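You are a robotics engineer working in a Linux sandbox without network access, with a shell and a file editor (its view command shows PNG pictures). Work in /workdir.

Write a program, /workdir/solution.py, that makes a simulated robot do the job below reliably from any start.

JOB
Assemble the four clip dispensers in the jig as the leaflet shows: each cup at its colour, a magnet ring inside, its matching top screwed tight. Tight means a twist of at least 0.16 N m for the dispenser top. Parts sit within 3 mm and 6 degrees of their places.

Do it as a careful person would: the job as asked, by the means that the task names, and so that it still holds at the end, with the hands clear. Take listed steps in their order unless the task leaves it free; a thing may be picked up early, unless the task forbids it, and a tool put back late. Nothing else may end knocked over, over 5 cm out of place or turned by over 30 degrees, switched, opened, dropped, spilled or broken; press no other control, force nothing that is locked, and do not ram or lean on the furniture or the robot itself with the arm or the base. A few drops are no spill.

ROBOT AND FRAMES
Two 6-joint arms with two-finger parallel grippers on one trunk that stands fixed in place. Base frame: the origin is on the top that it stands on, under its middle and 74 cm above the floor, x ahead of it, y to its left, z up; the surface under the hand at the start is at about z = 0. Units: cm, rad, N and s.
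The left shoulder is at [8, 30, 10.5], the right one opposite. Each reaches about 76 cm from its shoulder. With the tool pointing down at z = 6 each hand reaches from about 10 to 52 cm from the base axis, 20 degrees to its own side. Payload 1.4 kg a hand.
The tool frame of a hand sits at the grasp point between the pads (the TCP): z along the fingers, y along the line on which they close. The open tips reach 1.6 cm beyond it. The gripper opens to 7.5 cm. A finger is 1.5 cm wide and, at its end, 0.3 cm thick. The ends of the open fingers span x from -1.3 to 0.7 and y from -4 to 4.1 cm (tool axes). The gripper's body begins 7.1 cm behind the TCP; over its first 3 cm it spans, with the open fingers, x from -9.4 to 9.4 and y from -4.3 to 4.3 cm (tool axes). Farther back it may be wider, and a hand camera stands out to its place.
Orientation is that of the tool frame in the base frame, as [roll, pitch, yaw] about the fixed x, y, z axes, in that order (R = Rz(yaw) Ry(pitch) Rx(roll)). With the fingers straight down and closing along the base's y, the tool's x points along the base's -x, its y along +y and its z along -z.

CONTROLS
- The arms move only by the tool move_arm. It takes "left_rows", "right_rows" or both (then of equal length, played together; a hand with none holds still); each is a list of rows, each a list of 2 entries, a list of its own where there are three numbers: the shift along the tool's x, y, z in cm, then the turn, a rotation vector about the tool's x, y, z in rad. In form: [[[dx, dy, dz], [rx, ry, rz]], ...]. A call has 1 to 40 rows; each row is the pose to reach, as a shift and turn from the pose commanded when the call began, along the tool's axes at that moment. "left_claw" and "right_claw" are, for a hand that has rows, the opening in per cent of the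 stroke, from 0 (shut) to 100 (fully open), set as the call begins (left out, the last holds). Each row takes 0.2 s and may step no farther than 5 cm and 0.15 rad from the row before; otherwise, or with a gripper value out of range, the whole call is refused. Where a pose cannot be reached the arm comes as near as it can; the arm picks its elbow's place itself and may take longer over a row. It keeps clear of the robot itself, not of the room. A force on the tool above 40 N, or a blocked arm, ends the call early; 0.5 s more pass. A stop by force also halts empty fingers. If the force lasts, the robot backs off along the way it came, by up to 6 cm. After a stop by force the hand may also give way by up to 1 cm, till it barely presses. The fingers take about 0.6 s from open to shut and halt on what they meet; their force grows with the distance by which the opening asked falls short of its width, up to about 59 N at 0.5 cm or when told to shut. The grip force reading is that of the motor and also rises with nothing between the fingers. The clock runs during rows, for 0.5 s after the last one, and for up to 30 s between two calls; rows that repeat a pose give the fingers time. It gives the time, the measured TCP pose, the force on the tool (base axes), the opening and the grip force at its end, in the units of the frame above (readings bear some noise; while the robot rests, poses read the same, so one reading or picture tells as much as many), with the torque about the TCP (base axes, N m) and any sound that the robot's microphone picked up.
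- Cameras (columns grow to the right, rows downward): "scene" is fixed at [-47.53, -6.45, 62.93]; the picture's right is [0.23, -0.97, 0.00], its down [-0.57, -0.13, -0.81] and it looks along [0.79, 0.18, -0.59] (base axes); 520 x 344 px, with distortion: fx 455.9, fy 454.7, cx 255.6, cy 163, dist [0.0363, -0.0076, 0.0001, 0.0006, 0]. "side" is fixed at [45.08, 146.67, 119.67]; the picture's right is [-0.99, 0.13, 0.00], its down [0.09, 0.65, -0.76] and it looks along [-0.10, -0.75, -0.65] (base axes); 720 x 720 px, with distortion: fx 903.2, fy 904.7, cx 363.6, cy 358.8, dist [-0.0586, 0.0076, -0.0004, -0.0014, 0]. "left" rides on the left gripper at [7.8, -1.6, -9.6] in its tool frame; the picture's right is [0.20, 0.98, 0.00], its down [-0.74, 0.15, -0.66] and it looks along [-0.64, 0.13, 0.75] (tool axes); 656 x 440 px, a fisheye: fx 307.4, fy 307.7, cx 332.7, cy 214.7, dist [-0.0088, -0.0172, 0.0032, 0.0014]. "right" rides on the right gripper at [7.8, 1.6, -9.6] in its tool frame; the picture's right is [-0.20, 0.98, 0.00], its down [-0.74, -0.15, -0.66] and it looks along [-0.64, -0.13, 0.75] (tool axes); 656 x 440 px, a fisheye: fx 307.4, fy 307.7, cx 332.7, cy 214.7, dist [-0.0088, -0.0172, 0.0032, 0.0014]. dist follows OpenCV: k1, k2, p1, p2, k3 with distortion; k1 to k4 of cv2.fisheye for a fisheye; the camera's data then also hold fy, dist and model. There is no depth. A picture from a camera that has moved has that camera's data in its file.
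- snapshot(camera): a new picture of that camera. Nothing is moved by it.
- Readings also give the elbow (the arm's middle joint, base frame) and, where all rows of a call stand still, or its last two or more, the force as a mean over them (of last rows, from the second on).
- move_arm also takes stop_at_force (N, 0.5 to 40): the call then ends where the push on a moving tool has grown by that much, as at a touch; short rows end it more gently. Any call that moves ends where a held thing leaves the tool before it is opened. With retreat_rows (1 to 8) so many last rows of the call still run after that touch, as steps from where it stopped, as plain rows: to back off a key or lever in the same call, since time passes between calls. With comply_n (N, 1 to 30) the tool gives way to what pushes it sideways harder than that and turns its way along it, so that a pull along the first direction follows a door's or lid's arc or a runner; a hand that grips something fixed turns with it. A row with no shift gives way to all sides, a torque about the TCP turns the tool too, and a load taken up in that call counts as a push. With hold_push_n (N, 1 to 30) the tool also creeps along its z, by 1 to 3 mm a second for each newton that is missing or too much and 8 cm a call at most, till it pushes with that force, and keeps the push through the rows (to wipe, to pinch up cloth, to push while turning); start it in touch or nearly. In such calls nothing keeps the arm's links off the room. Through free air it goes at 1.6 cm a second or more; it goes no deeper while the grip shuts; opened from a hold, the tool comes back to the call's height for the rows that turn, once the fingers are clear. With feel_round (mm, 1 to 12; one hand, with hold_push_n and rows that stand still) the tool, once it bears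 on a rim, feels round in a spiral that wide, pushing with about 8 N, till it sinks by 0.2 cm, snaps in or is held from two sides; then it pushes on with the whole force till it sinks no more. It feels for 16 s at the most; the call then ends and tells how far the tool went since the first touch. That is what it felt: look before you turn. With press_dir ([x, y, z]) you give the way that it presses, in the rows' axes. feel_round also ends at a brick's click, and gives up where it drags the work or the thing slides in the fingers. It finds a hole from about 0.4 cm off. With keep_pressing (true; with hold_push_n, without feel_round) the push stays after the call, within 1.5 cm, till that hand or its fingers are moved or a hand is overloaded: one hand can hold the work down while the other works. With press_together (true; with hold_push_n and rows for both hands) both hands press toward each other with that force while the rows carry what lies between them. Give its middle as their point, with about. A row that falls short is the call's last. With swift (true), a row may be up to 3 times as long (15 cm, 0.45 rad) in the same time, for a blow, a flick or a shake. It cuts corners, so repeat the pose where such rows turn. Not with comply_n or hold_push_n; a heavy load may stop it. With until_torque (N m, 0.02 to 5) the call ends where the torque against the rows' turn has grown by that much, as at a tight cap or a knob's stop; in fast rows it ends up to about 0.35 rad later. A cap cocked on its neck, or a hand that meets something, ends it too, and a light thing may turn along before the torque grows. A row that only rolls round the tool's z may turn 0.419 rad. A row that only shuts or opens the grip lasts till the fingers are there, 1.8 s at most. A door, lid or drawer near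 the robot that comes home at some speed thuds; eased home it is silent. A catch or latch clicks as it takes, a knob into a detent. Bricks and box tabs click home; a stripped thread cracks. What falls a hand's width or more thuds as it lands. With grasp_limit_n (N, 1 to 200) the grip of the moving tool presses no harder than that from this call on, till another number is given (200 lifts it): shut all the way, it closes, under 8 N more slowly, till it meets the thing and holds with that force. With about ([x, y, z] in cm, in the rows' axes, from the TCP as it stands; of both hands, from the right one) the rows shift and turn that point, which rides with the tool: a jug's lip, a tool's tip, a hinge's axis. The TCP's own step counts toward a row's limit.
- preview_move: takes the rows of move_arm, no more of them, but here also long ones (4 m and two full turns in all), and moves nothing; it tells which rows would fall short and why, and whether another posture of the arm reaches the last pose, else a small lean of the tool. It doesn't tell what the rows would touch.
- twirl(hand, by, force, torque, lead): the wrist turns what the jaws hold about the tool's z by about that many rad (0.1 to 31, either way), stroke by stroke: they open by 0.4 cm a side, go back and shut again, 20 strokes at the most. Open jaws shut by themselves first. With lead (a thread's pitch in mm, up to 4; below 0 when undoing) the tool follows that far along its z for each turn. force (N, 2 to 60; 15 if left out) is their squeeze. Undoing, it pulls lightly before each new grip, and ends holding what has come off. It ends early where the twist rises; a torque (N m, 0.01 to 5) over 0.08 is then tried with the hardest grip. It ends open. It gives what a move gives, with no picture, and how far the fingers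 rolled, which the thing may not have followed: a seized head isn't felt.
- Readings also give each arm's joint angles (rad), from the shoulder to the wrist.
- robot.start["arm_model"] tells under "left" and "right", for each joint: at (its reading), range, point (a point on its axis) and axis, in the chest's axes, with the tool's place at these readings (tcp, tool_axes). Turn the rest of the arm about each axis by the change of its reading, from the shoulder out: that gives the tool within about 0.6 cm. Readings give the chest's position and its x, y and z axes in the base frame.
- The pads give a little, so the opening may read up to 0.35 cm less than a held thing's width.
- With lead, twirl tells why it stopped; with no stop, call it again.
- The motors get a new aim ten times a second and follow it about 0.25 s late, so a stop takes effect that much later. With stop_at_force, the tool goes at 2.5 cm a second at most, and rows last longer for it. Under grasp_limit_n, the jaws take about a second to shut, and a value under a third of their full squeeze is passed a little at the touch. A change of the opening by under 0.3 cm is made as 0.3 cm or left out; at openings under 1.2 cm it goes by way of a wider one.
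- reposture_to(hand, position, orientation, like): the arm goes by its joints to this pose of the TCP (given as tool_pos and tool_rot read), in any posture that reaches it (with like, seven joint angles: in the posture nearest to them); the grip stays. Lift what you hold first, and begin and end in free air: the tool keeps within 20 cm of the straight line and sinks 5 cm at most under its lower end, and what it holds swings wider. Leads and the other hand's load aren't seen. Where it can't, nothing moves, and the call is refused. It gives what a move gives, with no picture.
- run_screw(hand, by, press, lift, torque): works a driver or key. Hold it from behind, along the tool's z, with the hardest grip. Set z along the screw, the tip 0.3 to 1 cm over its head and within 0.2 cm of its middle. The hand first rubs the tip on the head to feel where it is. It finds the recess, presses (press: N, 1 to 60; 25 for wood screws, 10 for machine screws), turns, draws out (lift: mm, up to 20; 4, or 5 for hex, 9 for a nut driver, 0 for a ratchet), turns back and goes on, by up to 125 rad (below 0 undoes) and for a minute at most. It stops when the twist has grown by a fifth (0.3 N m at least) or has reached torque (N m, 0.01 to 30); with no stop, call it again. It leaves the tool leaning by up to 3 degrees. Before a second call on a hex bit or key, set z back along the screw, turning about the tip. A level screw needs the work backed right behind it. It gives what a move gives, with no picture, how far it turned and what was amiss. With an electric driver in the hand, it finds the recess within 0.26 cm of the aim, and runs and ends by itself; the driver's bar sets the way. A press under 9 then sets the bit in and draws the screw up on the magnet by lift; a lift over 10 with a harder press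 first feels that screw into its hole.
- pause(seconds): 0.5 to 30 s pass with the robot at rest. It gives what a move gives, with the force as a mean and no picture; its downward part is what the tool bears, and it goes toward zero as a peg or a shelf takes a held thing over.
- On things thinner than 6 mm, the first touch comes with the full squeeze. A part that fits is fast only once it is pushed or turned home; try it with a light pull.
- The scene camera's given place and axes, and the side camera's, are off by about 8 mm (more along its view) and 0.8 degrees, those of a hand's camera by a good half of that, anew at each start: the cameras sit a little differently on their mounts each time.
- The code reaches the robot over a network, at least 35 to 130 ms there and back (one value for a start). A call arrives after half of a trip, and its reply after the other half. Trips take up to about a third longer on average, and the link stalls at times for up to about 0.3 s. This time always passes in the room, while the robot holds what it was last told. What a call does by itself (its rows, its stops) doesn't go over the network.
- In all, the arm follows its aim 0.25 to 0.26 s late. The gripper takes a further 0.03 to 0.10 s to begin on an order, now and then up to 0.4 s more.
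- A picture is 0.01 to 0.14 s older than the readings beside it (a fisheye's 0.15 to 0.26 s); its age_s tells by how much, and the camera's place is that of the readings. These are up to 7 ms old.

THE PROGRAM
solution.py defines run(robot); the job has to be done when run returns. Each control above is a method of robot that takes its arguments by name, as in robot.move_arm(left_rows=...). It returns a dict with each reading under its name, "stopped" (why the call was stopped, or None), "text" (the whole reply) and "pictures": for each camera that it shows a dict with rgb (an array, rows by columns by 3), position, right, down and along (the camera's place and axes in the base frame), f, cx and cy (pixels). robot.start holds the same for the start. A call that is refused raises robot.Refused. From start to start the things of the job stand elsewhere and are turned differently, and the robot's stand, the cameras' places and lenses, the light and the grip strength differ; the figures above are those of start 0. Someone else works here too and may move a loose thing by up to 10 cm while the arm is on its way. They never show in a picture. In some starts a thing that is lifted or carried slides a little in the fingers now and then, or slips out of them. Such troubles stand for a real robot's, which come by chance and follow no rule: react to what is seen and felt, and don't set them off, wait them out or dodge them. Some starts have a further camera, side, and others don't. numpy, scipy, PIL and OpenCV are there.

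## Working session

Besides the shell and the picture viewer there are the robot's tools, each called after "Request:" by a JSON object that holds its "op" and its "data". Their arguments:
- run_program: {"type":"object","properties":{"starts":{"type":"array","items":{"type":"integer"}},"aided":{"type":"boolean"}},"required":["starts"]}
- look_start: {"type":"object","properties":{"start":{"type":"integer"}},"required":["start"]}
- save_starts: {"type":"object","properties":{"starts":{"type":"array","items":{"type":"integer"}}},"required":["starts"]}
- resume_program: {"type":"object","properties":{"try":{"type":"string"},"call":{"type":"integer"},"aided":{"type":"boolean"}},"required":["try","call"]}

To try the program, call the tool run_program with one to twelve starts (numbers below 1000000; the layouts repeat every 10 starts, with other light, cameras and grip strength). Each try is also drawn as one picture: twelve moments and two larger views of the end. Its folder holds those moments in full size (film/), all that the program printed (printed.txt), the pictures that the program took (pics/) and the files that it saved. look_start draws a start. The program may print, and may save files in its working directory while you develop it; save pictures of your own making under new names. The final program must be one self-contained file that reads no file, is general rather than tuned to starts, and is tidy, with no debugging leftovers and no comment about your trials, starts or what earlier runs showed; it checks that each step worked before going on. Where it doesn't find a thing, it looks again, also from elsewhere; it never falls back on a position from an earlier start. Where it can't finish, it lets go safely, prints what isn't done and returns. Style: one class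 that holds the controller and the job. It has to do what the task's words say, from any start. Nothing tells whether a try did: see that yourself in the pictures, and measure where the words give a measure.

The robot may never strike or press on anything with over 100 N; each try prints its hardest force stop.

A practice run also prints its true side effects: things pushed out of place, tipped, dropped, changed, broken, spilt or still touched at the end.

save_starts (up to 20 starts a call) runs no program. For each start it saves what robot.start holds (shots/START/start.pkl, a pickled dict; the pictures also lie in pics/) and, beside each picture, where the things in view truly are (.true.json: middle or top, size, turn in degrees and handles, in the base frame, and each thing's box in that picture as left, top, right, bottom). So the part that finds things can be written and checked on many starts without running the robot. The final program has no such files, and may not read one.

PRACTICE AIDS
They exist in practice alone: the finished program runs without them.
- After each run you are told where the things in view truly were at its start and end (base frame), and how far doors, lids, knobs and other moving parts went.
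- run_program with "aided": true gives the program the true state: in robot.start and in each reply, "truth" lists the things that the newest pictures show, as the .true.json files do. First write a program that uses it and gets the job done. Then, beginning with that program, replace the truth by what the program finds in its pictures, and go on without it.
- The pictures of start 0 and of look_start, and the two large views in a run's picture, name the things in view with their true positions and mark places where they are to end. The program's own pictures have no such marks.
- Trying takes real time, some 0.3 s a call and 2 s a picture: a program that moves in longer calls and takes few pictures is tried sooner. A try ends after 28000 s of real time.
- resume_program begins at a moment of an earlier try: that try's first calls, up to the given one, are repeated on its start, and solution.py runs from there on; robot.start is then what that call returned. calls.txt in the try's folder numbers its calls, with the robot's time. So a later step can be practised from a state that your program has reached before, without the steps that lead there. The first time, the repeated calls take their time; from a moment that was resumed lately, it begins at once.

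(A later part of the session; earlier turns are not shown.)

```bash
cd /workdir && sed -n 1,700p final_028.py
```

```text
"""Assemble four clip dispensers in a jig: cups, then magnet rings, then screw tops.

The arms are soft and their readings are a few degrees off, so every grasp and every
insertion is steered by the hand's camera: outlines of the jig and of the parts are fitted
to each picture, which gives the true pose of the hand, of the target and of what is held.
Lengths are in cm, angles in rad, poses are 4 x 4 matrices in the base frame.
"""
from contextlib import suppress
from itertools import islice, product
from types import SimpleNamespace as Record

import cv2
import numpy as np
from numpy.linalg import inv, norm
from scipy.ndimage import map_coordinates
from scipy.optimize import least_squares
from scipy.sparse.csgraph import dijkstra
from scipy.spatial.distance import cdist
from scipy.spatial.transform import Rotation

UP = np.array([0.0, 0.0, 1.0])
COLOURS = ("red", "blue", "green", "yellow")

# The jig: x runs along the pockets, y away from the bench's rear wall, toward the colour labels.
POCKETS = (13.5, 4.5, -4.5, -13.5)
PLATE_TOP, POCKET_FLOOR, POCKET_RIM = 0.8, 0.9, 2.0
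LABEL_Y, WALL_Y = 4.2, -38.4

# The parts, each with its origin in the middle of its underside.
PARTS = [*product(["cup"], COLOURS), ("ring", "black"), *product(["top"], COLOURS)]
HEIGHT = {"cup": 5.8, "ring": 0.95, "top": 1.9}
SHOULDER_HEIGHT, MOUTH = 4.5, 5.8
RING_SEAT, TOP_LOOSE, TOP_TIGHT = 5.4, 5.3, 4.8
RADIUS = {"cup": 2.27, "ring": 1.6, "top": 2.32}

# The leaflet's board, and its rows of four coloured drawings as (first spot, step).
BOARD_HALF, BOARD_LENGTH, BOARD_LEAN = 21.0, 30.5, np.radians(30)
BOARD_ROWS = (((9.25, 7.0), (2.82, 0.0)), ((-3.8, 9.0), (2.58, -0.56)),
              ((-3.85, 21.65), (2.6, -0.56)), ((-7.75, 13.3), (-2.85, 0.0)),
              ((-17.3, 8.95), (2.62, -0.55)))

# The hand. A finger's corners are (x, thickness, z) in the tool frame.
STROKE = 7.5
FINGERTIP = (0.68, 0.125, 1.5)
FINGER = np.array([(0.65, 0, 1.55), (-0.6, 0, 1.55), (0.65, 0.25, 1.55), (-0.6, 0.25, 1.55),
                   (0.85, 0, 0), (-1.6, 0, 0), (0.85, 0.35, 0), (-1.6, 0.35, 0),
                   (0.85, 0, -1.8), (-2.6, 0, -1.8), (0.85, 0.65, -1.8), (-2.6, 0.65, -1.8),
                   (0.85, 0, -3.6), (-3.7, 0, -3.6), (0.85, 1.5, -3.6), (-3.7, 1.5, -3.6),
                   (0.85, 0, -5.5), (-5.0, 0, -5.5), (0.85, 2.35, -5.5), (-5.0, 2.35, -5.5),
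                   (0.85, 0, -7.2), (-7.5, 0, -7.2), (0.85, 2.35, -7.2), (-7.5, 2.35, -7.2),
                   (0.85, 0, -7.3), (-9.3, 0, -7.3), (0.85, 2.35, -7.3), (-9.3, 2.35, -7.3)])
BODY = np.array([(x, y, -8.8, 1.9) for x in (-7.6, -4.4, -1.2) for y in (-2.8, 0, 2.8)]
                + [(-4.4, 0, z, 3.5) for z in (-12, -16, -20, -24)] + [(3, 0, -11.5, 1.8)])

# The arm's six joints among its readings, and how far friction makes each trail its aim.
JOINTS = [0, 1, 3, 4, 5, 6]
SHOULDER, WRIST, ROLL = 1, [3, 4, 5], np.eye(6)[5]
LAG = np.radians([[0.33, 0.3, 0.75, 0.65, 0.65, 0.6], [0.4, 0.3, 0.75, 0.6, 0.7, 0.65]])
LAG_PER_REACH = np.radians([[0, 0.032, 0.015, 0, 0, 0], [0, 0.02, 0, 0, 0, 0]])

# A grasp puts the point of the pads at (x, z) of the tool against this height of the part.
PAD_POINT = {"cup": (-0.3, 0.0), "ring": (-0.05, 1.3), "top": (-0.15, 1.0)}
GRIP_HEIGHT = {"cup": 3.7, "ring": 0.65, "top": 1.05}
DEPTH_PLAY = {"cup": 1.2, "ring": 0.3, "top": 0.6}
GRIP_FORCE = {"cup": 30, "ring": 40, "top": 40}

# Parts are assembled with the fingers swung forward a little, which eases the reach.
WORK_TILT = 0.12
# A part that cannot be taken so is first taken some other way and relayed to a better place.
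RELAY_TILTS = WORK_TILT + 0.13 * np.arange(-7, 8)
RELAY_COST = 2.5
# A part may be let go with these leans; it settles at the nearest quarter turn.
RELEASE_LEANS = (0, 0.17, 0.35, np.pi / 2, np.pi / 2 + 0.15, np.pi)
# Held at more than these slants to the fingers, it needs one or two relays more to stand upright.
SLANT_STAGES = np.array([1.15, 2.52])

# Screwing: the wrist's roll each way, the push as a depth of command, and torques in N m.
ROLL_RANGE, PRESS = 1.78, 1.0
SEAT_TORQUE, TIGHT_TORQUE = 0.15, 0.42
LEAST_TURN, BRISK_TURN, MOST_TURN = np.radians([340, 425, 800])

# The job is given up after so many actions that complete no step.
PATIENCE = 36

# Places to look from and to rest at, as (position, yaw, tilt).
LOOKOUTS = {"left": (((31, 19, 17), -0.5, 0.12), ((40, 26, 14), -0.6, 0.12), ((21, 7, 15), -1.1, 0.1),
                     ((42, 33, 16), 0.1, 0.3), ((20, 22, 16), -0.6, 0.1), ((28, 34, 16), 0.2, 0.1),
                     ((54, 32, 14), 0, 0.5), ((14, 12, 14), -1.4, 0), ((44, 42, 14), 0.5, 0.4),
                     ((50, 22, 14), -0.1, 0.4), ((24, 38, 14), 0.9, 0), ((23, 29, 15), 1.8, 0),
                     ((15, -7, 14), -1.8, 0.1), ((62, 34, 13), -0.2, 0.7)),
            "right": (((24, -24, 15), 0.2, 0), ((15, -12, 16), 1.2, 0), ((20, -2, 16), 0.4, 0.1),
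                      ((22, -10, 15), 0.5, 0.1), ((20, 4, 16), 0.2, 0.1))}
RESTS = {"left": ((28, 36, 16), 0.2, 0.1), "right": ((18, -38, 16), -0.3, 0.15)}

# Doubts: standard deviations of a pose's shift and turn, and of an edge's place in pixels.
EDGE_BIAS = 1.0
FIXED = np.full(6, 1e-5)
LOST = np.array([1.5, 1.5, 1.5, 0.04, 0.04, 0.04])
IN_POCKET = np.array([0.1, 0.1, 0.01, 1e-4, 1e-4, 1e-4])
ON_CUP = np.array([0.15, 0.15, 0.2, 1e-4, 1e-4, 1e-4])
DRIFT = np.array([0.25, 0.25, 0.25, 0.01, 0.01, 0.01])
IN_HAND = np.array([0.4, 0.1, 0.4, 0.02, 0.15, 0.02])
LYING = {"cup": np.array([1, 1, 0.02, 1e-3, 1e-3, 0.5]),
         "ring": np.array([1, 1, 0.02, 1e-3, 1e-3, 1e-4]),
         "top": np.array([1, 1, 0.02, 1e-3, 1e-3, 1e-4])}
TUMBLED = np.array([1, 1, 0.1, 0.03, 0.03, 0.5])
PROPPED = np.array([0.7, 0.7, 0.7, 0.25, 0.25, 0.25])

# A fallen part is looked for at these (lean, spin about its axis), on supports of these heights.
FALLEN_TURNS = {"cup": [*product((0, 25, 60, 90, 135, 180), [0]), (90, 30), (90, -30)],
                "ring": [*product((0, 28, 58, 90), [0])],
                "top": [*product((0, 28, 58, 90, 122, 152, 180), [0])]}
FALLEN_FLOORS = {"cup": (0, 1.5), "ring": (0, 1.5, 6), "top": (0, 1.5, 6)}


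class Trouble(Exception):
    """A step did not work out."""


def altered(record, **changes):
    return Record(**{**vars(record), **changes})


# ---------------------------------------------------------------------------- geometry

def pose(position=(0, 0, 0), turn=(0, 0, 0)):
    """The pose with this position and this rotation vector."""
    result = np.eye(4)
    result[:3, :3] = cv2.Rodrigues(np.asarray(turn, float))[0]
    result[:3, 3] = position
    return result


def frame_of(axes, position):
    left, _, right = np.linalg.svd(np.transpose(axes))
    result = pose(position)
    result[:3, :3] = left @ right
    return result


def upright(x, y, z, yaw=0.0):
    return pose((x, y, z), (0, 0, yaw))


def tool_pose(position, yaw, tilt=0.0):
    """Fingers down, camera behind them when facing yaw, fingers swung forward by tilt."""
    return upright(*position, yaw) @ pose(turn=(0, np.pi - tilt, 0))


def turn_of(rotation):
    """The rotation vector of a matrix that turns by less than half a turn."""
    axis = 0.5 * np.array([rotation[2, 1] - rotation[1, 2], rotation[0, 2] - rotation[2, 0],
                           rotation[1, 0] - rotation[0, 1]])
    size = norm(axis)
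    return axis * np.arctan2(size, 0.5 * (np.trace(rotation[:3, :3]) - 1)) / max(size, 1e-12)


def difference(goal, start):
    """Shift and turn from start to goal, along the base's axes."""
    return np.r_[goal[:3, 3] - start[:3, 3], turn_of(goal[:3, :3] @ start[:3, :3].T)]


def nudged(start, step):
    """The pose shifted by step[:3] and turned about its origin by step[3:], in base axes."""
    result = pose(turn=step[3:]) @ start
    result[:3, 3] = start[:3, 3] + step[:3]
    return result


def raised(start, height):
    return pose((0, 0, height)) @ start


def carried(frame, points):
    return np.asarray(points, float) @ frame[:3, :3].T + frame[:3, 3]


def yaw_of(frame):
    """The heading of a thing or of a tool, from its y axis."""
    return np.arctan2(-frame[0, 1], frame[1, 1])


def lean_of(frame):
    return np.arccos(np.clip(frame[2, 2], -1, 1))


def slant_of(seat):
    """How far the fingers are swung forward from the axis of a part that has this pose in the tool's frame."""
    return np.arctan2(-seat[0, 2], -seat[2, 2])


def apart(one, other):
    return norm(one[:2, 3] - other[:2, 3])


def wrapped(angle, period=2 * np.pi):
    return (angle + period / 2) % period - period / 2


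def backed(tool, distance):
    return tool @ pose((0, 0, -distance))


def rows_to(goals, start):
    """Poses as the rows of a call that begins at start."""
    steps = [inv(start) @ goal for goal in goals]
    return [[step[:3, 3].tolist(), Rotation.from_matrix(step[:3, :3]).as_rotvec().tolist()] for step in steps]


def eased(length, pace):
    """Shares of a way, a row each, that begin and end slowly and never step beyond pace."""
    count = int(1.3 * length / pace) + 4
    return (1 - np.cos(np.pi * np.arange(1, count + 1) / count)) / 2


def box_distance(points, low, high):
    beyond = np.maximum(np.subtract(low, points), np.subtract(points, high))
    return norm(np.maximum(beyond, 0), axis=1) + np.minimum(beyond.max(axis=1), 0)


def post_distance(points, radius, height):
    flat = np.c_[norm(points[:, :2], axis=1), points[:, 2]]
    return box_distance(flat, (-radius, 0), (radius, height))


def part_distance(part, points):
    points = carried(inv(part.pose), points)
    radius, height = RADIUS[part.kind], HEIGHT[part.kind]
    if part.kind == "cup":
        return np.minimum(box_distance(points, (-radius, -radius, 0), (radius, radius, SHOULDER_HEIGHT)),
                          post_distance(points, 1.9, height))
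    return post_distance(points, radius, height)


def jig_distance(jig, points):
    points = carried(inv(jig), points)
    walls = [box_distance(points, (x - 3.15, -3.15, -1), (x + 3.15, 3.15, POCKET_RIM)) for x in POCKETS]
    return np.min(walls + [box_distance(points, (-19.5, -3.8, -1), (19.5, 5.2, PLATE_TOP))], axis=0)


def board_distance(board, points):
    """The leaflet with its rear support, as a wedge."""
    x, y, z = carried(inv(board), points).T
    face = np.max([z * np.sin(BOARD_LEAN) - y * np.cos(BOARD_LEAN), -y, y - 19.5 + 0.13 * z,
                   z - BOARD_LENGTH * np.cos(BOARD_LEAN)], axis=0)
    return box_distance(np.c_[x, face], (-BOARD_HALF, -99), (BOARD_HALF, 0))


def trunk_distance(points):
    """The camera pole on its foot, and the two arms' pedestals."""
    pole = points + np.outer(np.maximum(points[:, 2] - 10, 0), (0.3, 0, 0))
    pedestal = np.c_[points[:, 0] - 6, abs(points[:, 1]) - 30, points[:, 2]]
    return np.min([post_distance(points, 5, 5), post_distance(points, 3.5, 10),
                   post_distance(pole, 2.2, 99), post_distance(pedestal, 5.7, 14),
                   box_distance(pedestal, (-3.5, -10, -1), (3.5, 10, 1))], axis=0)


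# ---------------------------------------------------------------------------- outlines

def circle(radius, count):
    angles = np.arange(count) * 2 * np.pi / count
    normals = np.c_[np.cos(angles), np.sin(angles), np.zeros(count)]
    return radius * normals, normals


def segment(start, end, count):
    """Points on a straight edge that has the solid on its left."""
    points = np.c_[np.linspace(start, end, count), np.zeros(count)]
    normal = np.cross(points[-1] - points[0], UP)
    return points, np.tile(normal / norm(normal), (count, 1))


def rectangle(x0, x1, y0, y1, along, across, corner=0.25):
    sides = (segment((x0 + corner, y0), (x1 - corner, y0), along),
             segment((x1, y0 + corner), (x1, y1 - corner), across),
             segment((x1 - corner, y1), (x0 + corner, y1), along),
             segment((x0, y1 - corner), (x0, y0 + corner), across))
    return tuple(np.vstack(part) for part in zip(*sides))


def rounded_square(half, radius):
    normals = carried(upright(0, 0, 0, np.pi / 16), circle(1, 16)[1])
    return np.sign(normals) * (half - radius) + radius * normals, normals


def samples(points, sides, faces, tint, sure=True, depth=0.0):
    """Points on edges, each between two faces with these normals; depth is a hole's, over its width."""
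    count = len(points)
    return Record(points=points, sides=sides, faces=np.broadcast_to(faces, points.shape),
                  tint=np.full(count, tint, object), sure=np.full(count, sure), depth=np.full(count, depth))


def prism(shape, low, high, tint, sure=(True, True)):
    """Both rims of an upright prism. One that is not sure may be missed on its far side, behind clear plastic."""
    points, normals = shape
    return joined([samples(points + low * UP, normals, -UP, tint, sure[0]),
                   samples(points + high * UP, normals, UP, tint, sure[1])])


def flanks(shape, heights, tint):
    """The upright edges between the facets of a convex prism."""
    points, normals = shape
    before, after = (normals + np.roll(normals, shift, axis=0) for shift in (1, -1))
    return joined([samples(points + height * UP, before, after, tint) for height in heights])


def hole(radius, count, low, high, tint):
    points, normals = circle(radius, count)
    return joined([samples(points + height * UP, -normals, face, tint, depth=(high - low) / (2 * radius))
                   for height, face in ((low, -UP), (high, UP))])


def joined(prisms):
    return Record(**{key: np.concatenate([getattr(part, key) for part in prisms]) for key in vars(prisms[0])})


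def portion(outline, chosen):
    return Record(**{key: values[chosen] for key, values in vars(outline).items()})


def band_outline(tint):
    return joined([prism(circle(1.87, 36), 5.25, 5.75, tint, (False, True)),
                   flanks(circle(1.87, 36), [5.5], tint)])


def neck_outline(tint):
    return joined([band_outline(tint), hole(1.62, 24, 5.38, 5.7, tint)])


def eye_outline(count):
    """The hole through a ring, whose shape shows how the ring leans."""
    return hole(0.97, count, 0.0, 0.9, "black")


def part_outline(kind, tint):
    if kind == "cup":
        foot = rectangle(-2.25, 2.25, -2.25, 2.25, 16, 16, 0.35)
        return joined([prism(foot, 0.06, 1.25, tint, (True, False)), neck_outline(tint),
                       flanks(rounded_square(2.265, 0.15), np.linspace(0.25, 1.05, 5), tint)])
    if kind == "ring":
        return joined([prism(circle(1.6, 36), 0.06, 0.85, tint), eye_outline(18),
                       flanks(circle(1.6, 36), [0.3, 0.6], tint)])
    return joined([prism(circle(2.29, 44), 0.0, 1.8, tint), hole(0.98, 18, 1.66, 1.77, tint),
                   flanks(circle(2.29, 44), [0.4, 0.9, 1.4], tint)])


def new_part(kind, tint, frame):
    return Record(kind=kind, tint=tint, pose=frame, outline=part_outline(kind, tint),
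                  doubt=LYING[kind], seen=True, trust=1.0, propped=False)


def middle_of(part):
    return carried(part.pose, HEIGHT[part.kind] / 2 * UP)


def alike(one, other):
< truncated lines 357-446 >
...ject(picture, camera, solid).round().astype(np.int32)
        cv2.fillConvexPoly(painted, cv2.convexHull(corners), 1)
    return mask | cv2.dilate(painted, np.ones((5, 5), np.uint8))


def hidden_mask(picture, mount, width):
    """Where the hand's own fingers and body, or the edge of the lens, hide the view."""
    rows, columns = picture["rgb"].shape[:2]
    mask = np.ones((rows, columns), np.uint8)
    cv2.circle(mask, (round(picture["cx"]), round(picture["cy"])), columns // 2 - 8, 0, -1)
    mask[:3] = mask[-3:] = 1
    solids = [finger[k:k + 8] for finger in finger_points(width) for k in range(0, len(FINGER) - 4, 4)]
    solids += [[(x, y + dy, z) for x in (0.8, -7) for dy in (0, 2) for z in (-6.1, -10)]
               for y in range(-6, 6, 2)]
    return covered(mask, picture, mount, solids)


def silhouette(view, camera, frame, outline):
    """The samples of an outline that bound it in the picture, with their pixels and directions."""
    toward = (inv(frame) @ camera)[:3, 3] - outline.points
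    to_side, to_face = ((toward * normals).sum(axis=1) for normals in (outline.sides, outline.faces))
    open_to_view = abs(to_side * to_face) >= outline.depth * (toward[:, :2] ** 2).sum(axis=1)
    rim = portion(altered(outline, sure=outline.sure | (to_side > 0)), (to_side * to_face < 0) & open_to_view)
    pixels, ahead, beyond = (project(view.picture, camera, carried(frame, rim.points + 0.01 * step))
                             for step in (0, np.cross(rim.faces, rim.sides), rim.sides + rim.faces))
    along = (ahead - pixels) / (norm(ahead - pixels, axis=1, keepdims=True) + 1e-12)
    across = along[:, ::-1] * (1, -1)
    across *= np.sign(((beyond - pixels) * across).sum(axis=1, keepdims=True))
    return altered(rim, pixels=pixels, along=along, across=across)


def find_edges(view, camera, frame, outline, reach):
    """Search across an outline's silhouette, up to reach pixels, for the picture's edges."""
    whole = silhouette(view, camera, frame, outline)
    rim = portion(whole, sampled(view.hidden, whole.pixels, outside=1) == 0)
    points, pixels, along, across, tint = rim.points, rim.pixels, rim.along, rim.across, rim.tint
    steps = np.arange(-reach - 1.5, reach + 1.6, 0.5)
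    offsets, found = np.zeros(len(points)), np.zeros(len(points), bool)
    for name in set(tint):
        chosen = tint == name
        line = pixels[chosen, None] + across[chosen, None] * steps[:, None]
        strip = line + np.array([-1, 0, 1])[:, None, None, None] * along[chosen, None]
        tinted, light = (sampled(view.slopes[key], strip, 1).mean(axis=0) for key in (name, "black"))
        drop = tinted[:, :-4] - tinted[:, 4:] + 0.5 * abs(light[:, :-4] - light[:, 4:])
        before, here, after = drop[:, :-2], drop[:, 1:-1], drop[:, 2:]
        inner = sampled(view.masks[name], line)
        usable = ((here >= before) & (here > after) & (here > 11)
                  & (inner[:, :-6] | inner[:, 1:-5] > 0)
                  & (sampled(view.hidden, line[:, 3:-3], outside=1) == 0))
        merit = usable * here * (1 - 0.5 * (steps[3:-3] / (reach + 0.5)) ** 2)
        best = np.arange(len(line)), merit.argmax(axis=1)
        bend = np.minimum(before[best] - 2 * here[best] + after[best], -1e-6)
        offsets[chosen] = steps[3:-3][best[1]] + np.clip(0.25 * (before[best] - after[best]) / bend, -0.5, 0.5)
        found[chosen] = usable[best]
    return Record(points=points[found], pixels=(pixels + across * offsets[:, None])[found],
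                  across=across[found], sure=rim.sure[found], visible=rim.sure.sum(),
                  share=rim.sure.sum() / max(1, whole.sure.sum()))


def fit_outlines(view, bodies, camera_doubt, reaches, expected=None):
    """Move the view's camera and the bodies, each within its doubt, till the outlines fit.

    A doubt holds six standard deviations (shift and turn, base axes); the camera's are about
    the TCP, and about the expected tool pose if one is given. Blur may bloat or shrink each
    outline as a whole, which is left out of the fit. Sets each body's pose, its numbers of
    visible and of fitting edge samples, and their shares; returns the tool's pose.
    """
    poses = [view.tool] + [body.pose for body in bodies]
    priors = poses if expected is None else [expected] + poses[1:]
    stiffness = np.concatenate([camera_doubt] + [body.doubt for body in bodies]) ** -2.0
    for reach in reaches:
        edges = [find_edges(view, poses[0] @ view.mount, frame, body.outline, reach)
                 for body, frame in zip(bodies, poses[1:])]
        for tolerance in (reach / 2, reach / 3, reach / 5):
            hessian = np.diag(stiffness)
            gradient = stiffness * np.concatenate([difference(*pair) for pair in zip(poses, priors)])
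            for index, (body, edge) in enumerate(zip(bodies, edges), 1):
                points = carried(poses[index], edge.points)
                probes = points + np.vstack([np.zeros(3), 1e-3 * np.eye(3)])[:, None]
                gaps = ((project(view.picture, poses[0] @ view.mount, probes) - edge.pixels)
                        * edge.across).sum(axis=-1)
                slope = (gaps[1:] - gaps[0]).T / 1e-3
                jacobian = np.hstack([-slope, -np.cross(points - poses[0][:3, 3], slope),
                                      slope, np.cross(points - poses[index][:3, 3], slope)])
                weights = 1 / (tolerance ** 2 + gaps[0] ** 2)
                unknowns = np.r_[0:6, 6 * index:6 * index + 6]
                bloat = weights @ jacobian / (weights.sum() + EDGE_BIAS ** -2)
                weighted = weights[:, None] * (jacobian - bloat)
                hessian[np.ix_(unknowns, unknowns)] += weighted.T @ jacobian
                gradient[unknowns] += weighted.T @ gaps[0]
                body.hits = int((edge.sure & (abs(gaps[0]) < np.maximum(0.06 * norm(slope, axis=1), 1))).sum())
                body.match, body.share, body.visible = body.hits / max(edge.visible, 1), edge.share, edge.visible
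            steps = -np.linalg.solve(hessian, gradient).reshape(-1, 6)
            poses = [nudged(*pair) for pair in zip(poses, steps)]
    for body, frame in zip(bodies, poses[1:]):
        body.pose = frame
    return poses[0]


def find_fingertips(pictures):
    """The pixels of both open fingertips, which stay dark while the background changes."""
    image = np.max([picture["rgb"][..., 0] for picture in pictures], axis=0).astype(np.float32)
    dark = (image < 0.45 * np.percentile(image, 80)).astype(np.uint8)
    labels = cv2.connectedComponents(cv2.morphologyEx(dark, cv2.MORPH_OPEN, np.ones((3, 3))))[1]
    middle = image.shape[1] // 2
    rows, columns = np.nonzero(labels == np.bincount(labels[-30:, middle - 60:middle + 60].ravel())[1:].argmax() + 1)
    tips = []
    for side in (-1, 1):
        finger = abs(columns - middle - side * 90) < 70
        row = rows[finger].min()
        column = round(columns[finger & (rows < row + 3)].mean())
        patch = image[row - 8:row + 9, column - 8:column + 9]
        limit = (np.median(patch[:5]) + np.percentile(patch[-5:], 15)) / 2
        fine = (cv2.resize(patch, None, fx=8, fy=8, interpolation=cv2.INTER_CUBIC) < limit).astype(np.uint8)
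        parts = cv2.connectedComponents(fine)[1]
        v, u = np.nonzero(parts == np.bincount(parts[-8:].ravel())[1:].argmax() + 1)
        tips.append((column - 8.5 + (u[v < v.min() + 24].mean() + 0.5) / 8, row - 8.5 + (v.min() + 0.5) / 8))
    return np.array(tips)


def find_labels(view):
    """The jig's four labels in the picture, as (colour, pixel), in the order of its pockets."""
    camera = view.tool @ view.mount
    labels = []
    for colour in COLOURS:
        parts, stats, centres = cv2.connectedComponentsWithStats(view.masks[colour] & (1 - view.hidden))[1:]
        options = []
        for index in np.nonzero(stats[1:, cv2.CC_STAT_AREA] > 80)[0] + 1:
            blob = (parts == index).astype(np.uint8)
            border = cv2.dilate(blob, np.ones((7, 7))) > cv2.dilate(blob, np.ones((5, 5)))
            flat = on_level(view.picture, camera, np.argwhere(blob)[:, ::-1], PLATE_TOP)
            short, long = sorted(cv2.minAreaRect(flat[:, :2].astype(np.float32))[1])
            if view.masks["wood"][border].mean() > 0.6 and 0.8 < short < 2.5 and 3 < long < 6.5:
                options.append((abs(long - 4.4) + abs(short - 1.4), colour, centres[index]))
        if not options:
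            return None
        labels.append(min(options, key=lambda option: option[0])[1:])
    places = on_level(view.picture, camera, [pixel for _, pixel in labels], PLATE_TOP)
    axis = np.linalg.svd(places - places.mean(axis=0))[2][0]
    beside = [project(view.picture, camera, places + side * 4 * np.cross(UP, axis)) for side in (-1, 1)]
    wood = [sampled(view.masks["wood"], pixels).sum() for pixels in beside]
    along = places @ axis * (1 if wood[0] > wood[1] else -1)
    if wood[0] == wood[1] or abs(np.diff(np.sort(along)) - 9).max() > 2.5:
        return None
    return [labels[index] for index in np.argsort(-along)]


def candidates(view, kind, tint, centre, span):
    """Places within span of centre where a level cut through the picture looks like the part."""
    cell = 0.15
    axis = np.arange(-span - 3, span + 3, cell)
    x, y = np.meshgrid(centre[0] + axis, centre[1] + axis)
    distance = np.hypot(*np.mgrid[-21:22, -21:22]) * cell
    cuts = {"cup": ((5.5, 1.62, 1.9, 0.8), (5.5, 2.3, 2.7, -0.35), (5.5, 0, 1.2, -0.15), (1.1, 1.3, 2.2, 0.45)),
            "ring": ((0.8, 1.1, 1.5, 1.1), (0.8, 2.0, 2.4, -0.8), (0.5, 0, 0.6, -0.3)),
            "top": ((1.75, 1.2, 2.1, 1.1), (1.75, 2.7, 3.1, -0.6), (1.75, 0, 0.7, -0.4))}[kind]
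    camera = view.tool @ view.mount
    score = np.zeros(x.shape, np.float32)
    for height, inner, outer, weight in cuts:
        pixels = project(view.picture, camera, np.dstack([x, y, np.full_like(x, height)]))
        seen = sampled(1 - view.hidden, pixels).astype(np.float32)
        band = ((distance >= inner) & (distance <= outer)).astype(np.float32)
        band /= band.sum()
        score += (weight * cv2.filter2D(seen * sampled(view.masks[tint], pixels), -1, band)
                  / np.maximum(cv2.filter2D(seen, -1, band), 0.6))
    peaks = (score == cv2.dilate(score, np.ones((15, 15)))) & (score > 0.45)
    ranked = np.argsort(-score[peaks])[:8]
    return np.c_[x[peaks], y[peaks]][ranked]


def fallen_candidates(view, kind, tint, pixel):
    """The part in those poses, however tilted or propped up, that best explain a patch at this pixel."""
    camera, part = view.tool @ view.mount, new_part(kind, tint, np.eye(4))
    patch = cv2.GaussianBlur(view.masks[tint].astype(np.float32), (0, 0), 1.5)

    def slid_to_fit(frame):
        middle = middle_of(altered(part, pose=frame))
        frame = pose(on_level(view.picture, camera, pixel, middle[2]) - middle) @ frame
        rim = silhouette(view, camera, frame, part.outline)
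        span = np.clip((0.4 if kind == "cup" else 0.2) * np.ptp(rim.pixels, axis=0).max(), 3, 50)
        shifts = np.mgrid[-span:span:2.5, -span:span:2.5].reshape(2, -1).T
        inner, outer = (sampled(patch, (rim.pixels + side * rim.across)[rim.sure] + shifts[:, None])
                        for side in (-2, 2))
        scores = (inner - outer).mean(axis=1)
        here, there = on_level(view.picture, camera, [pixel, pixel + shifts[scores.argmax()]], middle[2])
        return scores.max(), pose(there - here) @ frame

    floors = [floor for floor in FALLEN_FLOORS[kind]
              if 8 < norm(on_level(view.picture, camera, pixel, floor + 2) - camera[:3, 3]) < 36]
    for (lean, spin), floor in product(FALLEN_TURNS[kind], floors):
        headings = np.radians(np.arange(0, 360 if lean % 180 else 90 if kind == "cup" else 1, 15))
        frames = [tipped(kind, upright(0, 0, floor, heading), np.radians(lean)) for heading in headings]
        score, frame = max((slid_to_fit(frame @ upright(0, 0, 0, np.radians(spin))) for frame in frames),
                           key=lambda trial: trial[0])
        propped = bool(floor or lean % 90 or spin)
        if score > 0.2:
            yield altered(part, pose=frame, propped=propped, doubt=PROPPED if propped else TUMBLED)


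def find_board(views, jig):
    """The leaflet's pose from its coloured drawings: origin mid-bottom, y toward its back."""
    spots = np.array([[np.add(first, np.multiply(step, k)) for first, step in BOARD_ROWS] for k in range(4)])
    spots = np.dstack([spots[..., 0], spots[..., 1] * np.sin(BOARD_LEAN), spots[..., 1] * np.cos(BOARD_LEAN)])
    nearness = [[np.exp(-cv2.distanceTransform(1 - (view.masks[colour] & (1 - view.hidden)), cv2.DIST_L2, 3) / 6)
                 for colour in COLOURS] for view in views]
    best = carried(jig, (0, -13, 0)) * (1, 1, 0) + (0, 0, yaw_of(jig) + np.pi)
    for span, swing, count in ((20, 0.6, 20), (2, 0.08, 5)):
        shifts = np.mgrid[-count:count + 1, -count:count + 1, :1].reshape(3, -1).T * span / count
        trials = []
        for yaw in best[2] + np.linspace(-swing, swing, count + 1):
            points = carried(upright(best[0], best[1], 0, yaw), spots) + shifts[:, None, None]
            total = 0
            for view, maps in zip(views, nearness):
                pixels = project(view.picture, view.tool @ view.mount, points)
                total = total + sum(sampled(maps[k], pixels[:, k]).sum(axis=1) for k in range(4))
            trials.append((total.max(), *(best[:2] + shifts[total.argmax(), :2]), yaw))
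        best = np.array(max(trials)[1:])
    return upright(best[0], best[1], 0, best[2])


# ---------------------------------------------------------------------------- kinematics

def chain(arm, angles, skew):
    """The tool's pose at these joint angles, and the frames of the links that carry the joints.

    skew displaces the last joint with the hand; it stands for all errors of the readings.
    """
    frame, links = np.eye(4), []
    for axis, point, angle in zip(arm.axes, arm.points, angles - arm.reference):
        links.append(frame @ skew if len(links) == 5 else frame)
        joint = pose(turn=axis * angle)
        joint[:3, 3] = point - joint[:3, :3] @ point
        frame = links[-1] @ joint
    return frame @ arm.tool, np.array(links)


def forward(arm, angles, skew=np.eye(4)):
    return chain(arm, angles, skew)[0]


def jacobian_of(arm, angles, skew):
    tool, links = chain(arm, angles, skew)
    axes = np.einsum("jik,jk->ji", links[:, :3, :3], arm.axes)
    points = np.einsum("jik,jk->ji", links[:, :3, :3], arm.points) + links[:, :3, 3]
    return tool, np.vstack([np.cross(axes, tool[:3, 3] - points).T, axes.T])


def inverse(arm, goal, seed, skew=np.eye(4)):
    """Joint angles near the seed that put the tool at the goal, or None."""
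    angles = np.array(seed, float)
    for _ in range(30):
        tool, jacobian = jacobian_of(arm, angles, skew)
        error = difference(goal, tool)
        if abs(error).max() < 1e-5:
            return angles
```

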